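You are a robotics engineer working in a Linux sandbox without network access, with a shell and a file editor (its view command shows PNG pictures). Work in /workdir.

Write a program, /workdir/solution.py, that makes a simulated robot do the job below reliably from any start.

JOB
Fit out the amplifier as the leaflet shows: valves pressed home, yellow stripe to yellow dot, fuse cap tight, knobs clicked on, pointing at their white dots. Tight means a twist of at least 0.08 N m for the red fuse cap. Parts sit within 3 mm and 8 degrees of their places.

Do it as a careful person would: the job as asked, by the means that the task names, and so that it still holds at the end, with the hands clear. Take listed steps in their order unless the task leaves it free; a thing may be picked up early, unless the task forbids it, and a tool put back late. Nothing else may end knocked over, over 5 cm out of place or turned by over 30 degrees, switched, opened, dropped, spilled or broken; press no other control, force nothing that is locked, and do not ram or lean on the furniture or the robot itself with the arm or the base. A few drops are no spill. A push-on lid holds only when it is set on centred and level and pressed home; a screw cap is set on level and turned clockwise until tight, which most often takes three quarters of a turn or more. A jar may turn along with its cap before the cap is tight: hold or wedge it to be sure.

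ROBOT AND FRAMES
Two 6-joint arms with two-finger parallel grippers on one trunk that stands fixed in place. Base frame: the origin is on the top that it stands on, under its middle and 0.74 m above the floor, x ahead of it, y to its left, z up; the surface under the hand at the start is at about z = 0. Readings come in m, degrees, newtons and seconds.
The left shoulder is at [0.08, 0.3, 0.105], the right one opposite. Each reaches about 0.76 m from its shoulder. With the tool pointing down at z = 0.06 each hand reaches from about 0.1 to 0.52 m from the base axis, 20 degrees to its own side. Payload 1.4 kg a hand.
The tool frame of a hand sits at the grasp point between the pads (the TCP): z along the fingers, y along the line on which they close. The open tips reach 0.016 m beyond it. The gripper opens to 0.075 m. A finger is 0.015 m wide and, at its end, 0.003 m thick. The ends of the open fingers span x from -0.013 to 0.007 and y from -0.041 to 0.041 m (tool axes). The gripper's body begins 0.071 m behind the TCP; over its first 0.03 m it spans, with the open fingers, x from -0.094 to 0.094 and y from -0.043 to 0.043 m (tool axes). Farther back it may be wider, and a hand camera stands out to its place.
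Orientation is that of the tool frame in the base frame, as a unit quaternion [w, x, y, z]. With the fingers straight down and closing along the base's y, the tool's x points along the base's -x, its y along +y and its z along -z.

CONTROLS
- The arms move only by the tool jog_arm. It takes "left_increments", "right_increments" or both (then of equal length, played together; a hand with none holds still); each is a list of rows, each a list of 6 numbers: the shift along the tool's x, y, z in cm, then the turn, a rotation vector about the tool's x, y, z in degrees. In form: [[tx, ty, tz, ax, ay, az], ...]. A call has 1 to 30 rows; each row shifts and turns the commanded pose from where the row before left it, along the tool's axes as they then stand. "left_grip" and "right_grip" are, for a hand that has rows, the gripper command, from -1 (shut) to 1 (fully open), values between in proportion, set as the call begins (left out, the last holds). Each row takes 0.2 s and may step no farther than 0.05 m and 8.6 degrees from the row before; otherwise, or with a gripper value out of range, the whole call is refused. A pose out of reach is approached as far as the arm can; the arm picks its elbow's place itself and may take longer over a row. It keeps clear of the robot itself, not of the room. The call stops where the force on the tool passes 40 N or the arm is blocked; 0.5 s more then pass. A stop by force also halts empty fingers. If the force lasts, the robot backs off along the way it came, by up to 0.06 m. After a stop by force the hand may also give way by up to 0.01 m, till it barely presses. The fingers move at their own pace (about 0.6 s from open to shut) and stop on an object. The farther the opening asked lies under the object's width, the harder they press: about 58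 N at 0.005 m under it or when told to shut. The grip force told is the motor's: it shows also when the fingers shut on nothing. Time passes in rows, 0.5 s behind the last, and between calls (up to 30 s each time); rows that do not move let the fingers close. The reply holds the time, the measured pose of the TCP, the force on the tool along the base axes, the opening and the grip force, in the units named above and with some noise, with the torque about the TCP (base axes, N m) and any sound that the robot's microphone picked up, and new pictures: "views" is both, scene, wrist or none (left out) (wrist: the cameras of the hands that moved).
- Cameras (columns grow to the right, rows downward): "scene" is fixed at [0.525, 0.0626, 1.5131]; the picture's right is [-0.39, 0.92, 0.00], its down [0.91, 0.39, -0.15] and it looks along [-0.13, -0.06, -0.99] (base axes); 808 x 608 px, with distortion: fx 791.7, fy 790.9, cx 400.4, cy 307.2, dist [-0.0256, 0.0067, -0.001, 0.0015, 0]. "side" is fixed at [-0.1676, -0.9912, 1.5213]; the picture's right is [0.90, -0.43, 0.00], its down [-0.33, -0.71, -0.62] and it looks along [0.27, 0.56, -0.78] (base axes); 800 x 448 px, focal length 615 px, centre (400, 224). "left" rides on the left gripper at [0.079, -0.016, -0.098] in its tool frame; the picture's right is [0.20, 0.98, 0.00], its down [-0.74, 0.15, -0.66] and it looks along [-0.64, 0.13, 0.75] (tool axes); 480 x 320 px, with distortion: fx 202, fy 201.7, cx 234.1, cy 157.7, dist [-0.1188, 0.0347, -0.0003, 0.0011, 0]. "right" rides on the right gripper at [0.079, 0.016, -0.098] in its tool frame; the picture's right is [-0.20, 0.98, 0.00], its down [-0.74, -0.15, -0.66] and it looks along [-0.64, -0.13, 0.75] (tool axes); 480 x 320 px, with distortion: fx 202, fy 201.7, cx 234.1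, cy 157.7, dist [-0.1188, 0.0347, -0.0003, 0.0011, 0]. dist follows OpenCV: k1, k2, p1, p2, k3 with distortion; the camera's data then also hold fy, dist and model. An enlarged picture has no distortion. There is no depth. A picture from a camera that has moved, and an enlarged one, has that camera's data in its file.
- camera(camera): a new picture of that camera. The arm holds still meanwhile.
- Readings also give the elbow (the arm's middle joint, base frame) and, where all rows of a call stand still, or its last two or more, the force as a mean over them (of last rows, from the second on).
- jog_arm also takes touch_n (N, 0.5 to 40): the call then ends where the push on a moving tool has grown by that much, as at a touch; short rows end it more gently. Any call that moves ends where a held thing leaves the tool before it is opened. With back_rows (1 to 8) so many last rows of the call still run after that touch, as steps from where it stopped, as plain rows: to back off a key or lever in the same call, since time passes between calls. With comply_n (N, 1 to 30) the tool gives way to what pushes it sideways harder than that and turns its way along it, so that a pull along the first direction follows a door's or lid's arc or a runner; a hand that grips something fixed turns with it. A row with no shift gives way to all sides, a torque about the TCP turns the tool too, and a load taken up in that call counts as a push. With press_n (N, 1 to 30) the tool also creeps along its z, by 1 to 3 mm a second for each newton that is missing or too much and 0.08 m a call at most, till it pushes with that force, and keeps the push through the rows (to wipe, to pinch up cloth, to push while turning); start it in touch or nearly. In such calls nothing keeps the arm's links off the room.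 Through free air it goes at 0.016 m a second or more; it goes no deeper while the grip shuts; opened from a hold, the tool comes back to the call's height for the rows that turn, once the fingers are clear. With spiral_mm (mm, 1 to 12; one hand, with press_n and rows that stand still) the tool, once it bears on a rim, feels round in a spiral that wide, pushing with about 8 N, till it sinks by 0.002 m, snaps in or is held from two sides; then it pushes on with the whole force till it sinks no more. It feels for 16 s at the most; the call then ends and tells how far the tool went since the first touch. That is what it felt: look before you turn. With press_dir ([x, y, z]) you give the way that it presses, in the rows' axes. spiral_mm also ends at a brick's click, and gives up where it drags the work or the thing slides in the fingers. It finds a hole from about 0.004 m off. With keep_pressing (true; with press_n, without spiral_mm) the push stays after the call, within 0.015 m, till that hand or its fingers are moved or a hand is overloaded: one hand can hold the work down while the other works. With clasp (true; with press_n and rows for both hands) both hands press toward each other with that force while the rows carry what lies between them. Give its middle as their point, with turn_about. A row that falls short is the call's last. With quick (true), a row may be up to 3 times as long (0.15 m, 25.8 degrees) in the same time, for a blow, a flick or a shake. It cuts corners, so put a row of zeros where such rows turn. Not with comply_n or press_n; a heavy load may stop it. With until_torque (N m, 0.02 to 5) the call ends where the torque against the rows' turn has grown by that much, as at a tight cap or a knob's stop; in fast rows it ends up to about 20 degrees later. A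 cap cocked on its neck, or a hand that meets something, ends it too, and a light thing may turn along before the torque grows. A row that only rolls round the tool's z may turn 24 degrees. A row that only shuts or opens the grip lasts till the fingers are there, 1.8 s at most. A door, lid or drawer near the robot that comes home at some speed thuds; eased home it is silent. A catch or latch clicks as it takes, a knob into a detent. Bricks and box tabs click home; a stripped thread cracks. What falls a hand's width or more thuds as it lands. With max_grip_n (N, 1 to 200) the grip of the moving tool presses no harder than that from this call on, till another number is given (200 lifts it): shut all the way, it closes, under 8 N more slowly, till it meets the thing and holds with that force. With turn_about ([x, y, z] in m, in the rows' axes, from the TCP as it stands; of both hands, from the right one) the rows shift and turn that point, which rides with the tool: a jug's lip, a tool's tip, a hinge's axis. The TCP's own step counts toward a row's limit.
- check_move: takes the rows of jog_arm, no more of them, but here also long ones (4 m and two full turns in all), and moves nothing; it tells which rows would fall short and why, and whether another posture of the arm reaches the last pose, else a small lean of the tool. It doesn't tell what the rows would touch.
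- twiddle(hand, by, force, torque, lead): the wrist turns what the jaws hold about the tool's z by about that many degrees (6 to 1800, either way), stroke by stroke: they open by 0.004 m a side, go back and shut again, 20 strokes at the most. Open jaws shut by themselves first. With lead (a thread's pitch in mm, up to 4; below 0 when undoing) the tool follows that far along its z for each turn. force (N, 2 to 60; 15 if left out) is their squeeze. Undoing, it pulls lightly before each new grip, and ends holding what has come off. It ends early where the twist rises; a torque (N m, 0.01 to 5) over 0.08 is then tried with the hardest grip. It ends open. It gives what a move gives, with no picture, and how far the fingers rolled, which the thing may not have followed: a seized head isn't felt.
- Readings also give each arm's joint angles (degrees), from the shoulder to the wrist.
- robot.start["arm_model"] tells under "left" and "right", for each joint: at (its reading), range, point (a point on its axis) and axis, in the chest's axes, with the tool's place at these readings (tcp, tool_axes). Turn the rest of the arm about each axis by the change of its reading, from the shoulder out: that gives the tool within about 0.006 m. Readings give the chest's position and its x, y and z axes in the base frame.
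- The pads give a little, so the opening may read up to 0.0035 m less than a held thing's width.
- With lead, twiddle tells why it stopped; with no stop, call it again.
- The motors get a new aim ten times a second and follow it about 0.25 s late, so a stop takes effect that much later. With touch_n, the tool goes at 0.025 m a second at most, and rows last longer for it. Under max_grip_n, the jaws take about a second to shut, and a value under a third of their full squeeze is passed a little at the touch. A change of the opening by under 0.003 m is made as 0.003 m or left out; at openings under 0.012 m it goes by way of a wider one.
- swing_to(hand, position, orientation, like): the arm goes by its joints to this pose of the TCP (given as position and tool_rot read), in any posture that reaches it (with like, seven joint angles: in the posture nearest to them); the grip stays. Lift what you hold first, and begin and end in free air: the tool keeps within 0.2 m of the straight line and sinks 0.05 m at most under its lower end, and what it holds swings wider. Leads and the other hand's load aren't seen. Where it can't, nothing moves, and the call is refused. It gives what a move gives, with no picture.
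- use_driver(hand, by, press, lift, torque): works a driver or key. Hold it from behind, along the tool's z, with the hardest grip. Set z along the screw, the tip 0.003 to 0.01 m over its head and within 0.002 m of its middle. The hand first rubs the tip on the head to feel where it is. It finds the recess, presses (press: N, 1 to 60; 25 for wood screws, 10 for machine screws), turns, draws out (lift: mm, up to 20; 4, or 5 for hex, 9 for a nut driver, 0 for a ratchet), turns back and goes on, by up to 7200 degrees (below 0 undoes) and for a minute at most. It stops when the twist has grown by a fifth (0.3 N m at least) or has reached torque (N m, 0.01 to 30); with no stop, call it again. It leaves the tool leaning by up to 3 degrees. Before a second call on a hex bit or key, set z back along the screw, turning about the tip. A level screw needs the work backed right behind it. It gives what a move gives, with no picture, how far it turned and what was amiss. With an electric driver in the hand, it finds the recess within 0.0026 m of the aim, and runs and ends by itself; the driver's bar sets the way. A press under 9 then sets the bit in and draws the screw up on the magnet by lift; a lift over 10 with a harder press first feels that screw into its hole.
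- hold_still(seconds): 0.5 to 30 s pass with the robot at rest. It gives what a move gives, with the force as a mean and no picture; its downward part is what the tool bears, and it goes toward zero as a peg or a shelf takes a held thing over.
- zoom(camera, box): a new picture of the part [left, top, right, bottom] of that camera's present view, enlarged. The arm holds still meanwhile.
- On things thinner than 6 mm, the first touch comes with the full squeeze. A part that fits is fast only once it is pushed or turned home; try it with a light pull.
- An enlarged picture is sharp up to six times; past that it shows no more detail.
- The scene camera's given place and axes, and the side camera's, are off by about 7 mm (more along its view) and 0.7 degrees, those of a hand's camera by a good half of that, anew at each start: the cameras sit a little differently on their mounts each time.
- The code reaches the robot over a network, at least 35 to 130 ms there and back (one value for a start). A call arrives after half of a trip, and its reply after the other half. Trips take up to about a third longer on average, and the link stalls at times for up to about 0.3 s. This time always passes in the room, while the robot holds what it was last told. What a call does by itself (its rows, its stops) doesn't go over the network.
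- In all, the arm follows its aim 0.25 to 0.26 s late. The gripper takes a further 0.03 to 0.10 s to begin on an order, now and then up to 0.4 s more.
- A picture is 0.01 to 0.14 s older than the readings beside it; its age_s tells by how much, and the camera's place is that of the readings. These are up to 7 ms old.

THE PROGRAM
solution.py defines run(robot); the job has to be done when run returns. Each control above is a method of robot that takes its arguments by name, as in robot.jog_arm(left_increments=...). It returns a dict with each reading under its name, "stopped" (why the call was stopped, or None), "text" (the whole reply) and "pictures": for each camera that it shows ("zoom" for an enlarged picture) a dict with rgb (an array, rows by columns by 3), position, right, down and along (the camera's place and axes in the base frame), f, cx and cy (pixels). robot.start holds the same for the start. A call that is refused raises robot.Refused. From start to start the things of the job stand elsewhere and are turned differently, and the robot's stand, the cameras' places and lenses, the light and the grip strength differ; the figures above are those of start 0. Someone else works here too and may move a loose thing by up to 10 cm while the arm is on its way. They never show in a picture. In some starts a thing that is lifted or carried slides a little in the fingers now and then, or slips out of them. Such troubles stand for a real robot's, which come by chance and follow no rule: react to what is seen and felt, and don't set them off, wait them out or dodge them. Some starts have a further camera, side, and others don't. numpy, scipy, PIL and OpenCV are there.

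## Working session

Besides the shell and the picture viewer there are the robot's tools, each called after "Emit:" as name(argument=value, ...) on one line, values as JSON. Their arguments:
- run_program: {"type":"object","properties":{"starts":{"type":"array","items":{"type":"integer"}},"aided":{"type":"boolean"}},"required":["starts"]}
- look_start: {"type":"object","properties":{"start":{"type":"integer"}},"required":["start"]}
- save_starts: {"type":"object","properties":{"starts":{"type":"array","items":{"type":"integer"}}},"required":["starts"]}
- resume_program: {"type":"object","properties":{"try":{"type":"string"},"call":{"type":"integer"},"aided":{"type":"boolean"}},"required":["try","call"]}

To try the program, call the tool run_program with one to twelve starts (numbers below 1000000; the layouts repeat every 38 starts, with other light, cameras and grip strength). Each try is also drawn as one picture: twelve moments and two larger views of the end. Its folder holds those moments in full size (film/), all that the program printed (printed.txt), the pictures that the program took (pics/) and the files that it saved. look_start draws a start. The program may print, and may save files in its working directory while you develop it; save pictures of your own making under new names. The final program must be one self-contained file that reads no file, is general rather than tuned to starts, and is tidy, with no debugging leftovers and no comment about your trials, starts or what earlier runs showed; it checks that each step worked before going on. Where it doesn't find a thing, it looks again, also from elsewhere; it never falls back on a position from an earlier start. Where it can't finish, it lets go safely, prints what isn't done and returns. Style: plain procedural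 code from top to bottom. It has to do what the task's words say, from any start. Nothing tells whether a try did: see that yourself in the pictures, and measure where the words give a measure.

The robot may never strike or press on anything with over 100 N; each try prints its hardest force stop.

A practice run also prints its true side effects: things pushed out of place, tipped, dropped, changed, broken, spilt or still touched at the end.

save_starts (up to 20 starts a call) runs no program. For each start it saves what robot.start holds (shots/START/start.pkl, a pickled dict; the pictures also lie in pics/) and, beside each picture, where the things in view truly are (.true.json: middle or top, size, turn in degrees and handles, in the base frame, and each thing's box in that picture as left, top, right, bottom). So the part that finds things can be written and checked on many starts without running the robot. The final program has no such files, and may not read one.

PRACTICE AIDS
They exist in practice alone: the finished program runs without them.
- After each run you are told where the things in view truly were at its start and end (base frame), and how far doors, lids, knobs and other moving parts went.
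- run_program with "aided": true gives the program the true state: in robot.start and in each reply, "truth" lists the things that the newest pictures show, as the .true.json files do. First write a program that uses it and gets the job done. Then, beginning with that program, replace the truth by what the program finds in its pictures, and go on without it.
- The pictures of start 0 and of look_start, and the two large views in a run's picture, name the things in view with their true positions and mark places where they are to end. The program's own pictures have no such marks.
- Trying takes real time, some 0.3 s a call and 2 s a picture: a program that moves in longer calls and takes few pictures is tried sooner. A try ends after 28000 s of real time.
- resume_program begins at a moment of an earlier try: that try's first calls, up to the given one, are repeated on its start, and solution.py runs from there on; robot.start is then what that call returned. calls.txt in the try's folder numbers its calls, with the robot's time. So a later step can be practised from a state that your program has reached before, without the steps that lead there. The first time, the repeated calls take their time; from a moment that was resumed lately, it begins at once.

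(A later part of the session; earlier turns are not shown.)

```bash
cd /workdir; cat src/e_outline.py src/g_planning.py
```

```text
# ---------------------------------------------------------------- fitting outlines to pictures

# What shows of each round part, in mm.  Sides: height and radius at both ends, and a
# weight; rims: height, radius and a weight.
VALVE_SIDES, VALVE_RIMS = [(1.5, 15.7, 19, 15.75, 2.0), (-10, 4, -2, 4, 0.3)], [(0.3, 15.65, 1.5)]
SIDES = {
    "tall": VALVE_SIDES + [(25, 14.2, 80, 14.3, 0.5)],
    "short": VALVE_SIDES + [(25, 13.4, 48, 13.5, 0.5)],
    "fat": VALVE_SIDES + [(26, 15.4, 53, 21.7, 0.5), (63, 21.6, 80, 15.6, 0.4), (83, 15.5, 92, 15.5, 0.3)],
    "can": [(2, 19.45, 74, 19.45, 0.7)],
    "knob": [(1, 12.1, 16.5, 12.1, 1.0)],
    "cap": [(4, 13, 22, 13, 1.0)],
    "fuse": [(1, 3.05, 6, 3.05, 1.0), (8, 2.9, 24, 2.9, 0.5), (26, 3.05, 31, 3.05, 2.0)],
}
RIMS = {
    "tall": VALVE_RIMS + [(20.1, 15.8, 0.4), (32.3, 12.3, 0.5), (75, 12.3, 0.4)],
    "short": VALVE_RIMS + [(19.4, 15.9, 0.5), (26.3, 11.8, 0.4), (45.1, 11.5, 0.4)],
    "fat": VALVE_RIMS + [(20.3, 15.7, 0.6), (35.3, 13.4, 0.4), (84, 13, 0.4)],
    "can": [(0, 19.4, 0.7), (79, 17.3, 1.0), (79, 6.7, 3.0)],
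    "knob": [(0.3, 12.1, 1.0), (17.4, 11.9, 1.0)],
    "cap": [(0, 12.4, 1.0), (25.6, 12.1, 1.0)],
    "fuse": [(0.4, 2.95, 1.0), (25.5, 3.0, 1.0), (31.6, 2.95, 1.0)],
}
DOMES = {"tall": (82.5, 13.7, 6.3, 0.8), "short": (50, 13.1, 7, 0.8), "fat": (93, 14, 8, 0.8)}
HEIGHT = {"tall": 91 * MM, "short": 58 * MM, "fat": 102 * MM, "can": 79 * MM, "knob": 18 * MM, "cap": 26 * MM,
          "fuse": 32 * MM, "large block": BLOCK_TOP, "small block": BLOCK_TOP}
VALVES = ("tall", "short", "fat")
OPAQUE = {kind: [rod(15.3, 0.6, 19.5), rod(13.8, 1, 21.5), rod(6, 26, z), rod(radius - 1.5, z, z + 4)]
          for kind, (z, radius, _, _) in DOMES.items()}
OPAQUE.update(can=[rod(18.5, 0.5, 75), rod(16.5, 70, 78.5)], knob=[rod(11.4, 0.5, 17.3)], cap=[rod(11.9, 0.5, 25.3)],
              fuse=[rod(2.6, 0.5, 31.4)])
OPAQUE.update({kind: [(centre, half - 0.5 * MM, 0) for centre, half, _ in SOLIDS[kind]] for kind in HOLES})


def middle(item):
    return carry(item.pose, HEIGHT[item.kind] / 2 * UP)


def circle(z, radius, weight, x=0.0, y=0.0):
    angle = np.linspace(0, 2 * np.pi, int(2.5 * radius) + 6, endpoint=False)
    cos, sin, one = np.cos(angle), np.sin(angle), np.ones(len(angle))
    return np.c_[x + radius * cos, y + radius * sin, z * one, -sin, cos, 0 * one, weight * one]


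def block_edges(kind):
    x, y, _ = SOLIDS[kind][0][1] / MM
    rows = [lattice(np.arange(4 - x, x, 5), (-y, y), (0, 18), [1], [0], [0], [0.5]),
            lattice((-x, x), np.arange(4 - y, y, 5), (0, 18), [0], [1], [0], [0.5])]
    rows += [circle(18, 10.25, 1.0, *hole[:2] / MM) for hole in HOLES[kind]]
    return rows + [circle(18, 4, 0.5, *FUSE_HOLE[:2] / MM)] * (kind == "small block")


def dome_edge(eye, z, radius, rise, weight):
    stretch = np.array([radius, radius, rise])
    toward = unit((eye - z * UP) / stretch)
    level = unit(np.cross(toward, [1e-6, 0, 1]))
    axes = np.array([level, np.cross(toward, level), toward])
    rows = circle(0, radius, weight)
    points, tangents = rows[:, :3] / radius @ axes * stretch, unit(rows[:, 3:6] @ axes * stretch)
    return np.c_[points + z * UP, tangents, rows[:, 6]][points[:, 2] > -1]


def round_edges(kind, eye):
    away, bearing = np.hypot(*eye[:2]), np.arctan2(eye[1], eye[0])
    rows = [circle(*rim) for rim in RIMS[kind]] + ([dome_edge(eye, *DOMES[kind])] if kind in DOMES else [])
    for z0, r0, z1, r1, weight in SIDES[kind]:
        slope = (r1 - r0) / (z1 - z0)
        grazing = (r0 - slope * (z0 - eye[2])) / max(away, 1e-6)
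        if abs(grazing) < 0.9:
            z = np.linspace(z0, z1, int((z1 - z0) / 2.5) + 2)
            for angle in bearing + np.array([-1, 1]) * np.arccos(grazing):
                out = np.array([np.cos(angle), np.sin(angle), 0])
                points = np.outer(r0 + slope * (z - z0), out) + np.outer(z, UP)
                rows.append(np.c_[points, np.tile(unit(slope * out + UP), (len(z), 1)), np.full(len(z), weight)])
        elif abs(slope) > 0.1:
            rows.append(circle(*((z0, r0) if r0 > r1 else (z1, r1)), weight))
    return rows


def outline(kind, eye):
    """Points on the edges that an eye (in the thing's frame) sees, their tangents and weights."""
    rows = np.vstack(block_edges(kind) if kind in HOLES else round_edges(kind, eye / MM))
    return rows[:, :3] * MM, rows[:, 3:6], rows[:, 6]


def robot_balls(view):
    """Balls in the world that cover the robot as it stands when a picture is taken."""
    found = []
    for hand, arm in S.arm.items():
        frames = true_frames(hand, view.joints if hand == view.camera else arm.joints)
        groups = [(6, finger_balls(arm.opening)), (6, body_balls(hand)[:-1 if hand == view.camera else None])]
        groups += [(k, np.array(balls) * MM) for k, balls in ARM_BALLS.items() if hand != view.camera]
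        groups += [(k, lattice([0], [0], heights, [radius]) * MM)
                   for k, heights, radius in ((0, (-75, -45), 36), (1, (0, 45, 95), 44))]
        found += [np.c_[carry(frames[k], balls[:, :3]), balls[:, 3] * 1.15 + MM] for k, balls in groups]
    return np.vstack(found)


def toward_eye(view, points):
    """Steps from each point toward a view's camera."""
    return points[:, None] + unit(view.pose[:3, 3] - points)[:, None] * np.geomspace(1.5 * MM, 0.12, 20)[:, None]


def facing(view, points, item):
    """Which points an item's own body leaves in sight."""
    return solid_distance(OPAQUE[item.kind], carry(inverse(item.pose), toward_eye(view, points))).min(1) > 0


def in_sight(view, points, others=()):
    """Which points lie in a picture, hidden neither by the robot nor by these things."""
    if len(points) > 2000:
        return in_batches(lambda some: in_sight(view, some, others), points, 2000)
    eye = view.pose[:3, 3]
    centres = view.robot[:, :3] - eye
    along = unit(points - eye) @ centres.T
    seen = ~((along > 0) & (along < length(points - eye)[:, None])
             & ((centres ** 2).sum(1) - along ** 2 < view.robot[:, 3] ** 2)).any(1)
    seen &= (np.abs(project(view, points) + 0.5 - view.size / 2) < view.size / 2 - 3).all(1)
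    if others and seen.any():
        seen[seen] = gap(toward_eye(view, points[seen]), np.zeros(1), others, -1.0, 0.0) > -MM
    return seen


def edge_profiles(view, item, reach, others):
    """How strong an edge the picture has across each visible point of an item's outline.

    Returns the points, the directions across, weights, strengths from 0 to 1 at 49
    offsets within the reach, and the weights of the points that other things hide.
    """
    eye = view.pose[:3, 3]
    points, tangents, weights = outline(item.kind, carry(inverse(item.pose), eye))
    points, tangents = carry(item.pose, points), tangents @ item.pose[:3, :3].T
    across = np.cross(tangents, unit(points - eye))
    weights, across = weights * length(across), unit(across)
    front, seen = facing(view, points, item), in_sight(view, points, others)
    covered = weights[front & ~seen]
    points, tangents, across, weights = (column[front & seen] for column in (points, tangents, across, weights))
    if not len(points):
        return points, across, weights, np.zeros((0, 49)), covered
    step, pixel = reach / 24, length(points - eye).mean() / view.f
    fine = int(np.ceil(step / pixel))
    blur = max(1.0 * pixel, 0.7 * step, 0.2 * MM)
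    offsets = np.arange(-28 * fine, 28 * fine + 1) * step / fine
    grid = (points[:, None, None] + tangents[:, None, None] * np.linspace(-0.9, 0.9, 5)[:, None, None] * MM
            + across[:, None, None] * offsets[:, None])
    colours = np.log(sample(view, grid).mean(1) + 25)
    slope = length(ndimage.gaussian_filter1d(colours, blur * fine / step, axis=1, order=1)) * blur * fine / step
    strength = np.nan_to_num(slope[:, 4 * fine:-4 * fine:fine])
    return points, across, weights, strength / (strength + 0.06), covered


def fit_outline(item, views, frame, doubt, others=()):
    """Move an item till its outline lies on the pictures' edges.

    `doubt` tells how far it may shift along and turn about the axes of `frame`.
    Returns the new pose and how well edges back the outline there, from 0 to 1.
    """
    doubt, state = np.array(doubt, float), np.zeros(6)
    trial = thing(item.kind, item.pose)
    spread = max(doubt[:3].max(), doubt[3:].max() * HEIGHT[item.kind] / 2)
    for reach, stepper in ((max(3 * spread, 4 * MM), best_step), (3.5 * MM, best_step), (2 * MM, fine_step),
                           (2 * MM, fine_step), (2 * MM, None)):
        points, across, weights, strength, covered = map(
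            np.concatenate, zip(*(edge_profiles(view, trial, reach, others) for view in views)))
        if weights.sum() < 6:
            return item.pose, 0.0
        if stepper:
            centre = carry(frame, doubt[:3] * state[:3])
            effect = np.c_[across @ frame[:3, :3], np.cross(points - centre, across) @ frame[:3, :3]] * doubt
            state = state + stepper(effect / (reach / 24), weights, strength, state)
            trial.pose = frame @ from_vector(doubt * state) @ inverse(frame) @ item.pose
    crests = (strength[:, 1:-1] > strength[:, :-2]) & (strength[:, 1:-1] >= strength[:, 2:])
    hits = (strength[:, 1:-1] * crests * np.exp(-0.5 * (np.arange(-23, 24) / 7) ** 2)).max(1)
    return trial.pose, hits @ weights / max(weights.sum(), 0.7 * (weights.sum() + covered.sum()))


def best_step(effect, weights, strength, state):
    """Random search, ever narrower, for the change of state that gathers most edge strength."""
    best = np.zeros(6)
    rows = np.arange(len(effect))
    shape = np.linalg.cholesky(np.linalg.inv(np.eye(6) + (effect.T * weights) @ effect / weights.sum() / 14 ** 2))
    for width in (1.0, 0.6, 0.35, 0.2, 0.1):
        smooth = ndimage.gaussian_filter1d(strength, 2.5 * width, axis=1)
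        smooth[:, [0, -1]] = strength.mean(1, keepdims=True)
        steps = best + np.vstack([np.zeros(6), S.random.normal(0, width, (800, 6)) @ shape.T])
        gathered = smooth[rows, np.clip(np.rint(steps @ effect.T).astype(int) + 24, 0, 48)] @ weights
        best = steps[(gathered - 0.25 * ((state + steps) ** 2).sum(1)).argmax()]
    return best


def fine_step(effect, weights, strength, state):
    """Robust least-squares change of state toward the nearest strong edges."""
    rows = np.arange(len(effect))
    place = np.clip((strength * np.exp(-0.5 * ((np.arange(49) - 24) / 16) ** 2)).argmax(1), 1, 47)
    for _ in range(3):
        a, b, c = (strength[rows, place + k] for k in (-1, 0, 1))
        place = np.clip(place + (c > b) * 1 - (a > b), 1, 47)
    offsets = place - 24 + np.clip((a - c) / np.minimum(2 * (a - 2 * b + c), -1e-6), -1, 1)
    change = np.zeros(6)
    for scale in (10, 6, 3.6, 3.6):
        trust = weights * (b / 6) ** 2 / (1 + ((offsets - effect @ change) / scale) ** 2)
        change = np.linalg.solve((effect.T * trust) @ effect + np.eye(6), (effect.T * trust) @ offsets - state)
    return change


# ---------------------------------------------------------------- choosing grips and places

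# Ways to grip each part: at which height, how far toward the fingertips, how wide it is there (mm), and a cost.
GRIPS = {"tall": [(38, 7, 29, 0), (52, 7, 29, 0), (66, 7, 29, 0), (52, 11.5, 29, 1), (11, 11.5, 32, 1)],
         "short": [(38, 7, 28, 0), (38, 11.5, 28, 1), (11, 11.5, 32, 1)],
         "fat": [(58, 5, 44, 0), (58, 11, 44, 1), (11, 11.5, 32, 1.5)],
         "can": [(52, 7, 39, 0), (67, 7, 39, 0)],
         "fuse": [(28, 11, 6, 0)], "cap": [(19, 9, 26, 0)], "knob": [(12, 9, 24, 0)]}
SQUEEZE = {"tall": 50, "short": 50, "fat": 50, "can": 11, "fuse": 18, "cap": 28, "knob": 50}  # N
STEPS = 36
SPINS = np.arange(STEPS) * 2 * np.pi / STEPS
TILTS = np.array([0, 10, 20, 32, 45, 56, 67, 78, 90, 105, 120, 135, 148]) * DEG
MARKED = VALVES + ("knob",)  # parts whose spin matters
# How far above its seat a part first touches the chassis, and where else it may catch on the way down (mm).
LEDGES = {"tall": (13,), "short": (13,), "fat": (13,), "can": (72, 35, 14), "fuse": (18,), "cap": (17, 7), "knob": (12,)}


def grip_families(kind):
    """For each way to grip a part: tool poses in its frame by azimuth and tilt, the width, and the cost."""
    families = []
    for height, depth, width, cost in GRIPS[kind]:
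        grips = shift(height * MM * UP) @ turn(1, np.pi + np.r_[TILTS, -TILTS[1:]]) @ shift(-depth * MM * UP)
        balls = np.vstack([finger_balls((width + 1) * MM), body_balls("left")])
        grips = grips[(solid_distance(SOLIDS[kind], carry(grips, balls[:, :3])) > balls[:, 3]).all(1)]
        families.append((turn(2, SPINS)[:, None] @ grips, width * MM, cost))
    return families


def backed_off(hand, kind, poses, grips):
    """Tool poses from which open fingers slide straight onto a part; pitched outward where the wrist needs it."""
    down, across = np.maximum(-grips[..., 2, 2], 1e-3), np.maximum(length(grips[..., :2, 2]), 1e-3)
    over_top = (HEIGHT[kind] + 10 * MM + 6 * MM * across - carry(grips, FINGERTIP)[..., 2]) / down
    distance = np.minimum(over_top, (GRIPS[kind][0][2] / 2 + 12) * MM / across + 10 * MM)
    plain = poses @ grips @ shift(np.multiply.outer(-distance, UP))
    tip = carry(plain, FINGERTIP)
    pivot = shift(tip) @ turn(2, np.arctan2(*(tip - shoulder(hand)).T[1::-1]).T)
    pitched = pivot @ turn(1, -12 * DEG) @ inverse(pivot) @ plain
    return np.where((joints_for(hand, plain)[1] > 5 * DEG)[..., None, None], plain, pitched)


def grip_costs(hand, item, poses, grips, rise, opening):
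    """How awkward it is to take or leave a part at poses with grips; infinite where it cannot be done.

    The part has to `rise` straight up, and the fingers need room to stand at an `opening`.
    Grips that are only planned need more room, as they never come out quite so.
    """
    least_room, least_gap = (0.7 * DEG, 0.2 * MM) if item is S.arm[hand].held and grips.ndim == 2 else (2.5 * DEG, 1.2 * MM)
    poses, grips = np.broadcast_arrays(poses, grips)
    tools = poses @ grips
    costs, able = np.full(tools.shape[:-2], np.inf), nominal_joints(hand, tools)[1] & (tools[..., 2, 2] < 0.3)
    able &= (carry(tools, body_balls(hand)[:, :3])[..., 2] > 0.01).all(-1)
    tools, backed = tools[able], backed_off(hand, item.kind, poses[able], grips[able])
    joints, room = joints_for(hand, np.stack([tools, backed, lifted(tools, rise)]))
    room = np.minimum(room, 82 * DEG - np.abs(joints[..., 4])).min(0)
    free = np.where((room > least_room) & (np.ptp(joints, axis=0).max(-1) < 50 * DEG), np.inf, 0.0)
    things = [other for other in S.things if other is not item] + arm_things(OTHER[hand], parked(OTHER[hand]))
    for along in (0.0, 1.0, 0.5):
        left = free > least_gap
        rows = joints[0][left] + along * (joints[1][left] - joints[0][left])
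        free[left] = np.minimum(free[left], clearance(hand, rows, finger_balls(opening), things, 0.012) - 3 * MM * along)
    found = np.maximum(1.5 - room / (7 * DEG), 0) ** 2 + np.maximum(1.6 - free / (5 * MM), 0) ** 2
    for rows in joints[:2, free > least_gap]:
        found[free > least_gap] += np.clip(2 - own_gap(hand, rows, finger_balls(opening)) / 0.015, 0, 2)
    for failed in S.shunned:
        apart = np.linalg.norm((tools - failed)[:, :3], axis=1) @ [0, 1, 2, 50]
        found += 4 * np.exp(-apart ** 2)
    costs[able] = np.where(free > least_gap, found, np.inf)
    return costs


def leaving_costs(hand, item, sites, grips, width):
    """Costs, by site, spin and grip, of setting a part down; the first site is its seat in the amplifier."""
    tilt = np.arccos(np.clip(-grips[..., 2, 2], -1, 1))
    costs = []
    for number, site in enumerate(sites):
        poses = site @ turn(2, SPINS) if grips.ndim == 2 else site
        rise = (7 + LEDGES[item.kind][0]) * MM if number == 0 else 0.02
        slant = tilt / (30 * DEG) if number == 0 else tilt / (90 * DEG) * (lean(site) < 1)
        costs.append(grip_costs(hand, item, poses, grips, rise, width + 8 * MM) + slant ** 2)
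    return np.array(costs)


def table_spots(item, count):
    """Free places on the table, spread out, the nearest to the amplifier first."""
    spots = lattice(np.arange(0.16, 0.5, 0.02), np.arange(-0.5, 0.5, 0.02), [0])
    room = gap(spots[:, None] + 0.02 * UP, 0.0, [other for other in S.things if other is not item] + fixed_things(), -1.0, 0.1)
    spots = spots[room > 0.035 + HEIGHT[item.kind] / 2]
    merit, chosen = -length(spots - S.chassis.pose[:3, 3]) - np.abs(spots[:, 1]), []
    while len(chosen) < count and np.isfinite(merit).any():
        chosen.append(spots[merit.argmax()])
        merit[length(spots - chosen[-1]) < 0.07] = -np.inf
    return chosen


def resting_sites(item, choice):
    """Poses in which a part may be set down on its way: none, upright ones, or also lying ones."""
    sites = []
    if choice > 0 and item.kind in VALVES:
        others = [other for other in solid_things(item) if other.kind not in HOLES]
        sites += [hole for hole in holes() if overlap("can", hole, others) < 0]
    elif choice > 0 and item.kind == "fuse":
        sites += [block.pose @ shift(FUSE_HOLE - 14 * MM * UP) for block in S.things if block.kind == "small block"]
    elif choice > 0:
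        sites += [shift(spot) for spot in table_spots(item, 6)]
    if choice > 1:
        lying = resting(item.kind, LEANS[item.kind][0] * DEG if item.kind in VALVES else np.pi / 2)
        sites += [shift(spot + 2 * MM * UP) @ turn(2, angle) @ lying for spot in table_spots(item, 5) for angle in SPINS[::6]]
    return sites


def prospects(item, seat, choice):
    """Sites for a part, and the costs of the rest of its way: from each site and spin, and from each grip.

    A valve is seated only once its stripe has shown plainly, in the hand or standing in a block.  So the
    costs by hand and grip come twice: with the stripe's place exactly known, and without.
    """
    sites, families = [seat] + resting_sites(item, choice), grip_families(item.kind)
    costs = np.concatenate([np.stack([leaving_costs(hand, item, sites, grips, width) + cost / 2 for hand in SIDE], 1)
                            for grips, width, cost in families], -1).astype(np.float32)
    doubled = np.concatenate([costs, costs], 2)
    spun = [doubled[:, :, k:k + STEPS] for k in range(STEPS)]  # spin, site, hand, azimuth, tilt
    remaining = np.full((len(sites), STEPS), np.inf, np.float32)
    remaining[0, :1 if item.kind in MARKED else STEPS] = 0
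    seating = np.min([some[0] + rest for some, rest in zip(spun, remaining[0])], 0)
    cameras = carry(np.concatenate([grips for grips, _, _ in families], 1), S.arm["left"].mount[:3, 3] * [1, 0, 1])
    in_hand = unit(cameras - np.array([16, 0, 11]) * MM)[..., 0] > 0.33
    toward = [unit(shoulder(nearer_first(site[:3, 3])[0]) - site[:3, 3]) for site in sites]
    on_site = np.array([((site @ turn(2, SPINS))[:, :3, 0] @ way > 0.3) & (lean(site) < 1) for site, way in zip(sites, toward)])
    for _ in range(5):
        detour = np.min([(some[1:] + rest[1:, None, None, None]).min(0, initial=np.inf) for some, rest in zip(spun, remaining.T)], 0)
        sure = np.minimum(detour, seating)
        unsure = np.where(in_hand | (item.kind not in VALVES), sure, detour)
        for spin, some in enumerate(spun):
            remaining[1:, spin] = 3 + (some[1:] + np.where(on_site[1:, spin, None, None, None], sure, unsure)).min((1, 2, 3))
    return SimpleNamespace(sites=sites, remaining=remaining, seating=seating, sure=sure, unsure=unsure)


def nearer_first(point):
    return sorted(SIDE, key=lambda hand: length(point - shoulder(hand)))


PLAYS = (7 * MM, 3.5 * MM)  # room on either side between the open fingers and a part


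def taking_costs(item, pose):
    """Costs, by play, hand, azimuth and tilt, of taking a part up from a pose."""
    families = grip_families(item.kind)
    return np.array([[np.hstack([grip_costs(hand, item, pose, grips, 0.022, width + 2 * play) + cost / 2
                                 for grips, width, cost in families]) + (play < 5 * MM) for hand in SIDE]
                     for play in PLAYS])


def plan(item, seat):
    """The first grip on the cheapest way to a part's seat, with set-downs and new grips where needed."""
    taking, known = taking_costs(item, item.pose), item.mark == "exact" and lean(item.pose) < 1
    if not np.isfinite(taking).any():
        return None
    for choice in range(3):
        ahead = prospects(item, seat, choice)
        total = taking + (ahead.sure if known else ahead.unsure)
        if total.min() < taking.min() + 4 + 7 * choice:
            break
    play, hand, azimuth, tilt = best = np.unravel_index(total.argmin(), total.shape)
    grip, width = [(grip, width) for grips, width, _ in grip_families(item.kind) for grip in grips[azimuth]][tilt]
    direct = (known or item.kind not in MARKED) and ahead.seating[best[1:]] <= ahead.sure[best[1:]]
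    route = SimpleNamespace(cost=total.min(), item=item, hand=list(SIDE)[hand], grip=grip, width=width,
                            opening=width + 2 * PLAYS[play], seat=seat, direct=direct, tries=0)
    return route if np.isfinite(route.cost) else None


def cradles(item):
    """Tool poses, in a lying part's frame, in which half open fingertips rest on it; with the opening and a cost."""
    for height, width in sorted({(height * MM, width * MM) for height, _, width, _ in GRIPS[item.kind]}):
        for share, cost in ((0.75, 0.0), (0.5, 1.0)):
            roll, slant, flip = lattice(np.arange(-30, 31, 10) * DEG, np.arange(-60, 61, 15) * DEG, (0, np.pi)).T
            tips = np.outer(np.sqrt(1 - share ** 2) * width / 2 + 6 * MM * np.abs(np.sin(slant)), [1, 0, 0]) + height * UP
            grips = (turn(2, np.arctan2(*item.pose[2, 1::-1]) + roll) @ shift(tips) @ turn(1, slant - np.pi / 2)
                     @ turn(2, flip) @ shift(-FINGERTIP))
            yield grips, share * width, cost + (roll / (25 * DEG)) ** 2 + (slant / (60 * DEG)) ** 2


def plan_drag(item):
    """A way to drag a lying part over the table to where the fingers get round it."""
    balls, others = part_balls(item.kind), [other for other in S.things if other is not item] + fixed_things()
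    moves = np.arange(0, 0.14, 0.012)[:, None] * turn(2, SPINS + heading(item.pose @ turn(1, -np.pi / 2)))[:, None, :3, 0]
    poses = shift(moves) @ item.pose
    room = gap(carry(poses, balls[:, :3]).reshape(-1, len(balls), 3), balls[:, 3], others, -1.0).reshape(moves.shape[:2])
    ways = np.where(np.minimum.accumulate(room, 1) > min(room[0, 0], 2 * MM) - 2 * MM, length(moves) / 0.04, np.inf)
    options = []
    for hand in SIDE:
        for grips, opening, extra in cradles(item):
            costs = grip_costs(hand, item, item.pose, grips, 0.01, opening) + extra
            options += [(cost, hand, grip, opening, more) for cost, grip, more in zip(costs, grips, extra) if cost < np.inf]
    options = sorted(options, key=lambda option: option[0])[:12]
    if not options:
        return None
    along = np.array([np.maximum.accumulate(grip_costs(hand, item, poses, grip, 0.01, opening), 1) + more
                      for _, hand, grip, opening, more in options])
    totals, tried = along.min(0) + ways + np.maximum(3 - room / (8 * MM), 0) ** 2, []
    totals[:, :2] = np.inf
    while np.isfinite(totals).any() and len(tried) < 10:
        way, step = np.unravel_index(totals.argmin(), totals.shape)
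        tried.append((totals[way, step] + 2 * min(taking_costs(item, poses[way, step]).min(), 15), way, step))
        totals[length(moves - moves[way, step]) < 0.02] = np.inf
    if not tried:
        return None
    cost, way, step = min(tried)
    _, hand, grip, opening, _ = options[along[:, way, step].argmin()]
    return SimpleNamespace(cost=cost, item=item, hand=hand, grip=grip, opening=opening, move=moves[way, step])


def choose_place(route):
    """The best pose in which to leave the part as it is now held, and whether that is its seat.

    After two failures the seat is left for another grip, after three only the table will do.
    """
    item, grip = route.item, inverse(S.arm[route.hand].hold)
    for choice in range(3):
        ahead = prospects(item, route.seat, choice)
        sites, remaining = ahead.sites, ahead.remaining
        remaining[1:] = np.minimum(remaining[1:], 99)
        remaining[0] += np.inf if route.tries > 2 or (item.kind in MARKED and item.mark != "exact") else 0
        remaining[[route.tries > 3 and in_block(item.kind, site) is not None for site in sites]] = np.inf
        total = leaving_costs(route.hand, item, sites, grip, route.width) + remaining
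        site, spin = np.unravel_index(total.argmin(), total.shape)
        if total.min() < (4 + 7 * choice if choice < 2 else np.inf):
            return sites[site] @ turn(2, SPINS[spin]), site == 0
    return any_place(route), False


def any_place(route):
    """A pose in which to leave a part low over the table, leaning as it now hangs in the fingers."""
    hand, item, arm = route.hand, route.item, S.arm[route.hand]
    pose = tool(hand) @ arm.hold
    pose = shift([-pose[0, 3], -pose[1, 3], 3 * MM - lowest(hand, arm.joints, load_balls(hand))]) @ pose
    poses = np.concatenate([shift(spot) @ turn(2, SPINS) @ pose for spot in table_spots(item, 20)])
    costs = grip_costs(hand, item, poses, inverse(arm.hold), 0.02, route.width + 8 * MM)
    if not np.isfinite(costs).any():
        raise Setback(f"there is no place for the {NAMES[item.kind]}")
    route.tries = max(route.tries, 4)
    return poses[costs.argmin()]


def in_block(kind, pose):
    """The block in which a part at this pose stands, if any."""
    return next((item for item in S.things if item.kind in HOLES and overlap(kind, lifted(pose, -0.02), [item]) > 0), None)


NAMES = {"tall": "tall valve", "short": "short valve", "fat": "fat valve", "can": "screening can", "fuse": "fuse",
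         "cap": "fuse cap", "knob": "knob"}


def seats():
    """The parts' kinds and seats, in the chassis frame, in the order of the leaflet's steps."""
    valves = zip(["tall"] * 4 + ["fat"] + ["short"] * 2, shift(SOCKETS) @ turn(2, -np.pi / 2))
    cans = [("can", shift([x, y, PLATE])) for x, y, _ in SOCKETS[5:]]
    fuse = [("fuse", shift(HOLDER - 18 * MM * UP)), ("cap", shift(HOLDER - 7 * MM * UP))]
    knobs = [("knob", shift(shaft - 12 * MM * UP) @ turn(2, np.pi / 2)) for shaft in SHAFTS]
    return list(valves) + cans + fuse + knobs
```

```bash
cd /workdir; cat src/i_handling.py
```

```text
# ---------------------------------------------------------------- taking and leaving parts

def held_pose(hand):
    return tool(hand) @ S.arm[hand].hold


def uphill(hand):
    """The turn about the tool's y axis that brings its z axis nearest to straight up."""
    return np.arctan2(*tool(hand)[2, [0, 2]])


def fit_hold(hand, view):
    """The held part's pose in a picture, and whether it has slid.

    The picture tells little of depth, so the part stays as it was gripped unless it has plainly sunk or swung.
    """
    arm, kind, frame = S.arm[hand], S.arm[hand].held.kind, tool_at(hand, view.joints)

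    def fit(upward, drop, pivot, doubts):
        level = turn(1, upward)
        start = thing(kind, frame @ level @ shift(-drop * MM * UP) @ turn(1, pivot * DEG) @ inverse(level) @ arm.gripped)
        return fit_outline(start, [view], frame @ level, np.repeat([MM, DEG], 3) * doubts, solid_things(arm.held))

    stood = lean(turn(1, -arm.upward) @ arm.gripped) < 20 * DEG
    firm, score = fit(arm.upward, 0, 0, (1.2, 0.7, 0.05, 1, 0.7 if stood else 2, 1))
    options = [(score, firm)]
    if kind != "fuse":  # a finger's edge may pass for a fuse
        for upward, drop in lattice((arm.upward, uphill(hand)), np.arange(4, 0.3 * HEIGHT[kind] / MM, 7)):
            pose, found = fit(upward, drop, 0, (1, 0.7, 2.5, 1, 1.5, 1))
            far = length((pose - firm)[:3, 3]) > min(4 * MM, HEIGHT[kind] / 7)
            options.append((found / (1.1 if kind in VALVES else 1.2) * (far and found > 0.45), pose))
        for pivot in (0,) if max(found for found, _ in options) > 0.55 else (0, -20, 20, -40, 40):
            pose, found = fit(arm.upward, 0, pivot, (4, 0.7, 4, 1, 9, 1))
            options.append((found / (1.3 if kind in VALVES else 1.55) * (found > 0.45), pose))
    best = np.argmax([found for found, _ in options])
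    S.scores = round(score, 2), round(max([found for found, _ in options[1:]] or [0]), 2), best  # dev
    return options[best][1], best > 0


def measure_hold(hand):
    """Look how the part sits in the fingers."""
    arm, item = S.arm[hand], S.arm[hand].held
    if not holds(hand, arm.route.width - 3 * MM):
        raise Setback(f"the {NAMES[item.kind]} has slipped from the fingers")
    item.pose = held_pose(hand)
    view = look(hand, around(corners(item), 0.014))
    frame, (item.pose, has_slid) = tool_at(hand, view.joints), fit_hold(hand, view)
    log('hold', *S.scores[:2], 'apart %d' % S.scores[2], 'SLID' * bool(has_slid), 'moved', (inverse(frame) @ item.pose - arm.gripped)[:3, 3] * 1000, to_vector(inverse(frame) @ item.pose @ inverse(arm.gripped))[3:] / DEG, 'w %.1f' % (arm.opening * 1000), versus(item, view))  # dev
    if item.kind in MARKED:
        before, known = item.pose, item.kind == "knob" and item.mark == "exact"
        measure_spin(item, view)
        log('  spin', item.mark, item.profile)  # dev
        change = heading(inverse(before) @ item.pose)
        if known and abs(change) < 8 * DEG:  # a pointer shows less well in the hand than on the table
            item.pose = before @ turn(2, 0.35 * change)
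    arm.hold = inverse(frame) @ item.pose
    arm.gripped = arm.hold if has_slid else arm.gripped @ turn(2, heading(inverse(arm.gripped) @ arm.hold))


def holds(hand, width):
    """Whether the fingers stand as far apart as something of this width would keep them."""
    return S.arm[hand].opening > max(width - 7 * MM, 2 * MM)


def reach_for(hand, item, grip, opening):
    """Bring the open fingers round a part, after a last look at it."""
    park(OTHER[hand])
    if opening < S.arm[hand].asked:
        set_jaws(hand, opening)
    S.shunned.append(item.pose @ grip)  # till it has worked
    travel(hand, nearest_joints(hand, backed_off(hand, item.kind, item.pose, grip)))
    set_jaws(hand, opening)
    expected, view = middle(item), close_look(hand, item)
    score = refit(item, [view], 1 * MM, slack(item))
    trial = stand_in(item)
    if score < 0.55 and (wider := settle(trial, [view], 1.5 * MM, slack(item))) > score + 0.08:
        item.pose, score = trial.pose, wider
    log('reach', item.kind, hand, round(score, 2), (middle(item) - expected) * 1000, versus(item, view))  # dev
    if score < 0.3 or length(middle(item) - expected) > 8 * MM:
        raise Setback(f"the {NAMES[item.kind]} is not where it was")
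    ready, grasp = backed_off(hand, item.kind, item.pose, grip), item.pose @ grip
    for pose in [ready] + list(between(ready, grasp, 0.02)):
        glide(hand, pose)
        miss = steer(hand, pose, FINGERTIP / 2, 1 * MM)
        if miss > 3 * MM:
            raise Setback(f"something is in the fingers' way, {miss / MM:.0f} mm off")
    S.shunned.pop()


def shut(hand, kind, width):
    """Close the fingers on a part and check that they hold it."""
    arm, opening = S.arm[hand], S.arm[hand].asked
    set_jaws(hand, 0.0, SQUEEZE[kind])
    send(hand, [arm.aim] * 2)
    if not holds(hand, width) or arm.opening > width + 4 * MM:
        log('  shut at', arm.opening * 1000)  # dev
        S.shunned.append(tool(hand))
        set_jaws(hand, opening)
        raise Setback(f"the fingers did not close on the {NAMES[kind]}")


def pick_up(route):
    hand, item, arm = route.hand, route.item, S.arm[route.hand]
    item.checked = False
    reach_for(hand, item, route.grip, route.opening)
    shut(hand, item.kind, route.width)
    if item.mark == "exact" and lean(item.pose) > 1:  # closing fingers may roll a lying valve
        item.mark = "rough"
    arm.held, arm.hold, item.checked = item, inverse(route.grip), True
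    arm.hold[[0, 2], 3] = (inverse(tool(hand)) @ item.pose)[[0, 2], 3]
    arm.gripped, arm.upward = arm.hold, uphill(hand)
    arm.refuge, arm.route = lifted(tool(hand), 0.022), route
    glide(hand, arm.refuge)
    measure_hold(hand)


def drag(route):
    """Rest the fingertips on a lying part and draw it over the table."""
    hand, item, arm = route.hand, route.item, S.arm[route.hand]
    item.checked, item.drags = False, item.drags + 1
    reach_for(hand, item, inverse(item.pose) @ lifted(item.pose @ route.grip, 5 * MM), route.opening)
    start, item.mark = item.pose @ route.grip, "unseen"
    bias = arm.aim - joints_for(hand, lifted(start, 5 * MM))[0]
    arm.refuge, lead = None, np.zeros(3)
    for part in [*np.linspace(0, 1, int(length(route.move) / 0.02) + 2), 1, 1]:
        wanted = shift(part * route.move) @ start
        send(hand, [bearing(hand, shift(lead - 2 * MM * UP) @ wanted, FINGERTIP, 5) + bias] * 2, 0.12)
        behind = carry(wanted, FINGERTIP) - carry(tool(hand), FINGERTIP)
        log('  dragging', round(part, 2), behind * 1000, S.reply[hand + '_force'])  # dev
        if behind[2] > 8 * MM:  # the fingertips have slid off
            break
        lead = lead + 0.7 * behind * [1, 1, 0]
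        lead = unit(lead) * min(length(lead), 0.025)
    log('  dragged', route.move * 1000, (tool(hand) - start)[:3, 3] * 1000, S.reply[hand + '_force'])  # dev
    item.pose = shift((tool(hand) - start)[:3, 3] * [1, 1, 0]) @ item.pose
    relax(hand)
    set_jaws(hand, route.opening + 6 * MM)
    glide(hand, lifted(tool(hand), 0.012))
    S.shunned.append(start)  # in case that the part has not come along


def hover(hand, pose):
    """Bring the held part to a pose, and note how far the joints' aim has to lead them for that."""
    arm, target = S.arm[hand], pose @ inverse(S.arm[hand].hold)
    glide(hand, target)
    steer(hand, target, arm.hold[:3, 3])
    arm.bias = arm.aim - joints_for(hand, target)[0]


def aim_for(hand, pose, force=0.0):
    """The joint aim with which the held part, held up at a pose, presses down with a force."""
    arm = S.arm[hand]
    return bearing(hand, pose @ inverse(arm.hold), arm.hold[:3, 3], force) + arm.bias


def offset(hand, pose):
    return (held_pose(hand) - pose)[:3, 3]


def tap(hand, pose, depth, force, first=()):
    """Lower the held part from just over a pose to some depth under it, adding a light force."""
    steps = ((4 * MM, 0), (4 * MM, 0), (-depth / 2, 0), (-depth, force), (-depth, force))
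    send(hand, [*first] + [aim_for(hand, lifted(pose, height), push) for height, push in steps], 0.12)


def feel_height(hand, goal, ledge):
    """Touch down beside the way in to learn how low the held part truly hangs.

    The picture of the hold leaves its depth in doubt, so most of a small error lies along the line of sight.
    A large one means that the part has sunk in the fingers.
    """
    arm = S.arm[hand]
    beside = shift(-(11 if arm.held.kind == "cap" else 8) * MM * S.chassis.pose[:3, 1]) @ lifted(goal, ledge)
    hover(hand, lifted(beside, 6 * MM))
    for lower in (0.0, 4 * MM, 8 * MM):
        tap(hand, lifted(beside, -lower), 3 * MM, 4)
        error = offset(hand, beside)[2] + 0.5 * MM
        log('  felt', offset(hand, beside) * 1000, S.reply[hand + '_force'])  # dev
        if error > -4 * MM - lower:
            break
    else:
        raise Setback(f"the {NAMES[arm.held.kind]} does not touch down")
    ray, small = unit(held_pose(hand)[:3, 3] - camera_pose(hand)[:3, 3]), abs(error) < 4 * MM
    change = -error * np.r_[small * ray[:2] * ray[2] / (ray[2] ** 2 + 0.3), 1]
    log('  change', change * 1000, round(ray[2], 2))  # dev
    send(hand, [aim_for(hand, lifted(beside, error + 5 * MM))] * 3, 0.12)
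    arm.gripped = arm.hold = shift(change @ tool(hand)[:3, :3]) @ (arm.hold if small else arm.gripped)
    arm.upward = uphill(hand)
    if not small:
        measure_hold(hand)


def seek(hand, goal, ledge, play):
    """Tap round about, at the likeliest place first, till the held part sinks past a ledge.

    Returns the goal, moved sideways to where the part went in.  A part with much `play` is lowered deep but
    without force, as force makes the arm give way sideways where nothing holds it.
    """
    depth, force = (3 * MM, 4) if play < 2 * MM else (7.5 * MM, 0)
    hover(hand, lifted(goal, ledge + 4 * MM))
    places = lattice(*[np.arange(-14, 15) * play / 3] * 2, [0])
    odds = (1 + (0.6 * length(places) / play) ** 2) ** -2.5
    near = np.exp(-(length(places[:, None] - places) / play) ** 4)
    drift, aims = np.zeros(3), []
    for _ in range(20):
        target = places[(near @ odds).argmax()]
        tap(hand, shift(target - drift) @ lifted(goal, ledge), depth, force, aims)
        reached = offset(hand, goal) * [1, 1, 0]
        log('  tap', round(ledge * 1000), target[:2] * 1000, offset(hand, goal) * 1000, S.reply[hand + '_force'])  # dev
        if 1.5 * MM < ledge - offset(hand, goal)[2] <= 3 * MM:  # half way in, held back by friction
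            sink(hand, shift(reached) @ goal, ledge - depth - MM, 2 * force or 2)
        if ledge - offset(hand, goal)[2] > 3 * MM:
            return shift(reached if force else target) @ goal
        drift += 0.4 * (reached - target)
        odds *= 1 - 0.8 * np.exp(-(length(places - reached) / play) ** 4)
        aims = [aim_for(hand, shift(reached) @ lifted(goal, ledge + 5 * MM))]
    send(hand, aims, 0.12)
    raise Setback(f"the {NAMES[S.arm[hand].held.kind]} does not go in")


def sink(hand, goal, height, force):
    """Press the held part lightly toward a height over its goal; returns the height that it gets to."""
    send(hand, [aim_for(hand, lifted(goal, height), force)] * 2, 0.12)
    log('  sink', round(height * 1000), force, offset(hand, goal) * 1000, S.reply[hand + '_force'], S.reply.get('heard', ''))  # dev
    return offset(hand, goal)[2]


def relax(hand):
    send(hand, [S.arm[hand].joints] * 2, 0.3)


def can_turn(hand, pose):
    """Whether the arm has room to turn the held part to this pose."""
    arm = S.arm[hand]
    joints, room = joints_for(hand, pose @ inverse(arm.hold))
    return (room > DEG and abs(joints[4]) < 84 * DEG
            and clearance(hand, joints[None], finger_balls(arm.opening), obstacles(hand))[0] > 0)


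def find_key(hand, goal):
    """Turn a valve to and fro till the key of its spigot drops into the slot; returns the goal as then turned."""
    for angle in (0, 8, -8, -16, 16, 24, -24, -32, 32):
        tried = goal @ turn(2, angle * DEG)
        if (not angle or can_turn(hand, tried)) and sink(hand, tried, 5 * MM, 9) < 6.8 * MM:
            return tried
    S.arm[hand].held.mark = "unseen"
    raise Setback("the valve's key does not find its slot")


def centre_key(hand, goal):
    """Turn a valve lightly within its key's play; if the slot stops it early, returns the goal in the slot's middle."""
    angles = [angle for angle in (11, -11, 18, -18, 25, -25) if can_turn(hand, goal @ turn(2, angle * DEG))]
    for angle in angles[:2] if angles[:2] == [11, -11] else angles:
        tried, way = goal @ turn(2, angle * DEG), np.sign(angle)
        sink(hand, tried, 5 * MM, 3)
        lag = way * heading(inverse(held_pose(hand)) @ tried)
        log('  key', angle, lag / DEG, S.reply[hand + '_torque'][2])  # dev
        if lag > 1.7 * DEG:
            middle_of_slot = tried @ turn(2, -way * (lag + KEY_PLAY))
            return middle_of_slot if can_turn(hand, middle_of_slot) else goal
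    return goal


def press_home(hand, goal):
    """Give a valve or a knob a firm push, harder if need be, till it snaps home."""
    free = sink(hand, goal, 5 * MM * (S.arm[hand].held.kind in VALVES), 9)
    for force in (20, 25, 30, 35):
        light, firm = (aim_for(hand, lifted(goal, offset(hand, goal)[2]), push) for push in (9, force))
        try:
            send(hand, [light, firm, firm, firm, light])
        except Setback as trouble:  # the robot may end a hard push by itself
            log('  stop', force, S.clicked)  # dev
        relax(hand)
        log('  relaxed', force, S.clicked, offset(hand, goal) * 1000, to_vector(inverse(goal) @ held_pose(hand))[3:] / DEG)  # dev
        if S.clicked or offset(hand, goal)[2] < free - 3 * MM:
            return
    raise Setback(f"the {NAMES[S.arm[hand].held.kind]} does not snap home")


def let_go(hand, opening, pose):
    """Open the fingers and draw them off the part, which stays at a pose."""
    arm, item = S.arm[hand], S.arm[hand].held
    relax(hand)
    set_jaws(hand, opening)
    arm.refuge = backed_off(hand, item.kind, held_pose(hand), inverse(arm.hold))
    arm.held, item.pose = None, pose
    glide(hand, arm.refuge)


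def carry_over(hand, pose, height):
    """Take the held part to some height over a pose; returns whether it is then still held as was thought."""
    arm = S.arm[hand]
    log('put', arm.held.kind, pose[:3, 3] * 1000, 'lean', round(lean(pose) / DEG), 'tilt', round(180 - lean(arm.hold) / DEG))  # dev
    travel(hand, nearest_joints(hand, lifted(pose, height) @ inverse(arm.hold)))
    before = arm.hold
    measure_hold(hand)
    change = to_vector(arm.hold @ inverse(before))
    return length(change[:3]) < 5 * MM and length(change[3:]) < 6 * DEG


def set_aside(hand, pose, opening, regardless):
    """Leave the held part in a hole of a block or on the table; if `regardless`, even where it stops short."""
    item, block = S.arm[hand].held, in_block(S.arm[hand].held.kind, pose)
    if block:
        trial, view = stand_in(block), look(hand)
        score = refit(trial, [view], 1.5 * MM)
        log('  block', round(score, 2), round(colour_match(trial, [view]), 2), (trial.pose @ inverse(block.pose) @ pose - pose)[:3, 3] * 1000, versus(trial, view))  # dev
        if score < 0.18 and colour_match(block, [view]) < 0.25:
            raise Setback(f"the {block.kind} is not where it was")
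        if score > 0.4:
            pose, block.pose = trial.pose @ inverse(block.pose) @ pose, trial.pose
        pose = seek(hand, pose, 13.5 * MM, 3 * MM)
    else:
        hover(hand, lifted(pose, 5 * MM))
    if sink(hand, pose, 0.0, 2.5) > 11 * MM and not regardless:
        raise Setback(f"the {NAMES[item.kind]} does not go down")
    item.checked = lean(pose) < 1 and (item.kind not in VALVES or item.mark == "exact") and not regardless
    let_go(hand, opening, shift(offset(hand, pose) * [1, 1, 0]) @ pose)


def insert(hand, seat, opening):
    """Fit the held part into its seat, let go, and check that it is there."""
    item, goal = S.arm[hand].held, seat
    ledges, S.clicked = np.array(LEDGES[item.kind]) * MM, False
    if item.kind not in ("can", "fuse"):
        feel_height(hand, seat, ledges[0])
    if item.kind in ("cap", "can"):  # it passes the fuse or the glass with room to spare
        hover(hand, lifted(seat, ledges[0] + 4 * MM))
        ledges = ledges[1:]
    for ledge in ledges:
        goal = seek(hand, goal, ledge, (2 if item.kind == "can" else 1.5) * MM)
    if item.kind in VALVES:
        goal = centre_key(hand, find_key(hand, goal))
    elif all(sink(hand, goal, -3 * MM, force) > 0.55 * ledges[-1] for force in (0, 3)):
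        raise Setback(f"the {NAMES[item.kind]} does not go down")
    if item.kind in MARKED:
        press_home(hand, goal)
    seat, item.home = lifted(seat, -4 * MM * (item.kind == "fuse")), True
    let_go(hand, opening, seat)
    view = close_look(hand, item)
    score = refit(item, [view], (1.2 if item.kind in VALVES else 0.7) * MM, 2 * MM)
    if item.kind == "knob":
        measure_spin(item, view)
    error = to_vector(inverse(seat) @ item.pose)
    log('seated', round(score, 2), error * np.repeat([1000, 1 / DEG], 3), item.kind == 'knob' and item.profile, versus(item, view))  # dev
    if score < 0.4 or abs(error[2]) > 3 * MM or abs(error[5]) > 5 * DEG:
        item.pose = seat
        score = inspect(item, 2 * MM)
        error = to_vector(inverse(seat) @ item.pose)
        log('  again', error * np.repeat([1000, 1 / DEG], 3))  # dev
    if score < 0.25 or abs(error[2]) > 4 * MM or (item.kind == "knob" and abs(error[5]) > 6 * DEG):
        item.home = item.checked = False
        raise Setback(f"the {NAMES[item.kind]} is not in its seat")
    item.pose = seat


def put_down(route):
    """Leave the held part in its seat if this grip allows, else where a better grip can be had."""
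    route.tries += 1
    pose, seated = choose_place(route)
    if route.direct and not seated:
        S.shunned.append(route.seat @ route.grip)
        route.direct = False
    S.shunned.append(pose @ inverse(S.arm[route.hand].hold))
    if not carry_over(route.hand, pose, (LEDGES[route.item.kind][0] + 7 if seated else 20) * MM):
        log('  hold changed')  # dev
        route.tries -= 0.75  # the place is chosen anew
    elif seated:
        insert(route.hand, pose, route.width + 8 * MM)
    else:
        set_aside(route.hand, pose, route.width + 8 * MM, route.tries > 3)
    S.shunned.pop()


def stroke_for(cap):
    """The hand and the longest run of grips through which it can turn the cap clockwise."""
    grips, width, _ = grip_families("cap")[0]
    lowest_place, runs = lifted(cap.pose, HOLDER_TOP - 7 * MM - THREAD - cap.pose[2, 3]), []
    for hand in SIDE:
        costs = grip_costs(hand, cap, lowest_place, grips, THREAD, width + 9 * MM)
        for tilt in range(grips.shape[1]):
            for first in range(STEPS):
                azimuths = (first - np.arange(16)) % STEPS
                run = costs[azimuths, tilt]
                for count in range(3, np.isfinite(np.cumsum(run)).sum() + 1):
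                    runs.append((np.log(count - 1.5) - 0.3 * run[:count].max() - grips[0, tilt, 2, 2] * 2, hand, grips[azimuths[:count], tilt]))
    if not runs:
        raise Setback("there is no room to turn the fuse cap")
    return max(runs, key=lambda run: run[0])[1:]


def twist(hand, poses):
    """Turn the gripped cap through these tool poses; returns how far the hand lags and which torque it meets."""
    try:
        send(hand, [bearing(hand, pose, FINGERTIP / 2, 2) for pose in [*poses, poses[-1]]], 0.7)
    except Setback:
        return np.array([np.pi, 0.0])
    log('  lag', round(to_vector(tool(hand) @ inverse(poses[-1]))[5] / DEG, 2), S.reply[hand + '_torque'], S.reply[hand + '_grasp_force'])  # dev
    return np.array([to_vector(tool(hand) @ inverse(poses[-1]))[5], S.reply[hand + "_torque"][2]])


def screw_on(cap):
    """Turn the cap, stroke by stroke, till it has stood against the fingers' twist in three grips running."""
    hand, grips = stroke_for(cap)
    width, seat = GRIPS["cap"][0][2] * MM, S.chassis.pose @ shift(HOLDER - 7 * MM * UP)
    reach_for(hand, cap, grips[0], width + 9 * MM)
    log('stroke', hand, 10 * (len(grips) - 1), 'tilt', np.arccos(-grips[0, 2, 2]) / DEG)  # dev
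    place, turned, stands, readings = cap.pose, 0, 0, [np.zeros(2)] * 3
    while stands < 3 and turned < 1800:
        poses = lifted(place, seat[2, 3] - place[2, 3] - min((turned + 60) / 360 * LEAD, THREAD)) @ grips
        steer(hand, poses[0], FINGERTIP / 2, 1 * MM)
        shut(hand, "cap", width)
        for steps in np.array_split(np.arange(1, len(grips)), (len(grips) + 2) // 4):
            readings.append(twist(hand, poses[steps]))
            stands = (stands + 1) * (readings[-1] - np.percentile(readings, 35, 0) > [1 * DEG, 0.13]).any()
            turned += 10 * len(steps)
            if stands:
                break
        log('  turned', turned, stands)  # dev
        set_jaws(hand, width + 9 * MM)
        send(hand, joints_for(hand, poses[[*range(steps[-1], 0, -2), 0, 0]])[0], 0.8)
    glide(hand, backed_off(hand, "cap", place, grips[0]))
    cap.pose, view = lifted(place, seat[2, 3] - place[2, 3] - THREAD), close_look(hand, cap)
    score = refit(cap, [view], 0.7 * MM, 2 * MM)
    log('screwed', round(score, 2), (cap.pose - seat)[:3, 3] * 1000, versus(cap, view))  # dev
    if stands < 3 or cap.pose[2, 3] > seat[2, 3] - THREAD / 2:
        raise Setback("the fuse cap is not tight")
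    S.tight = True
```

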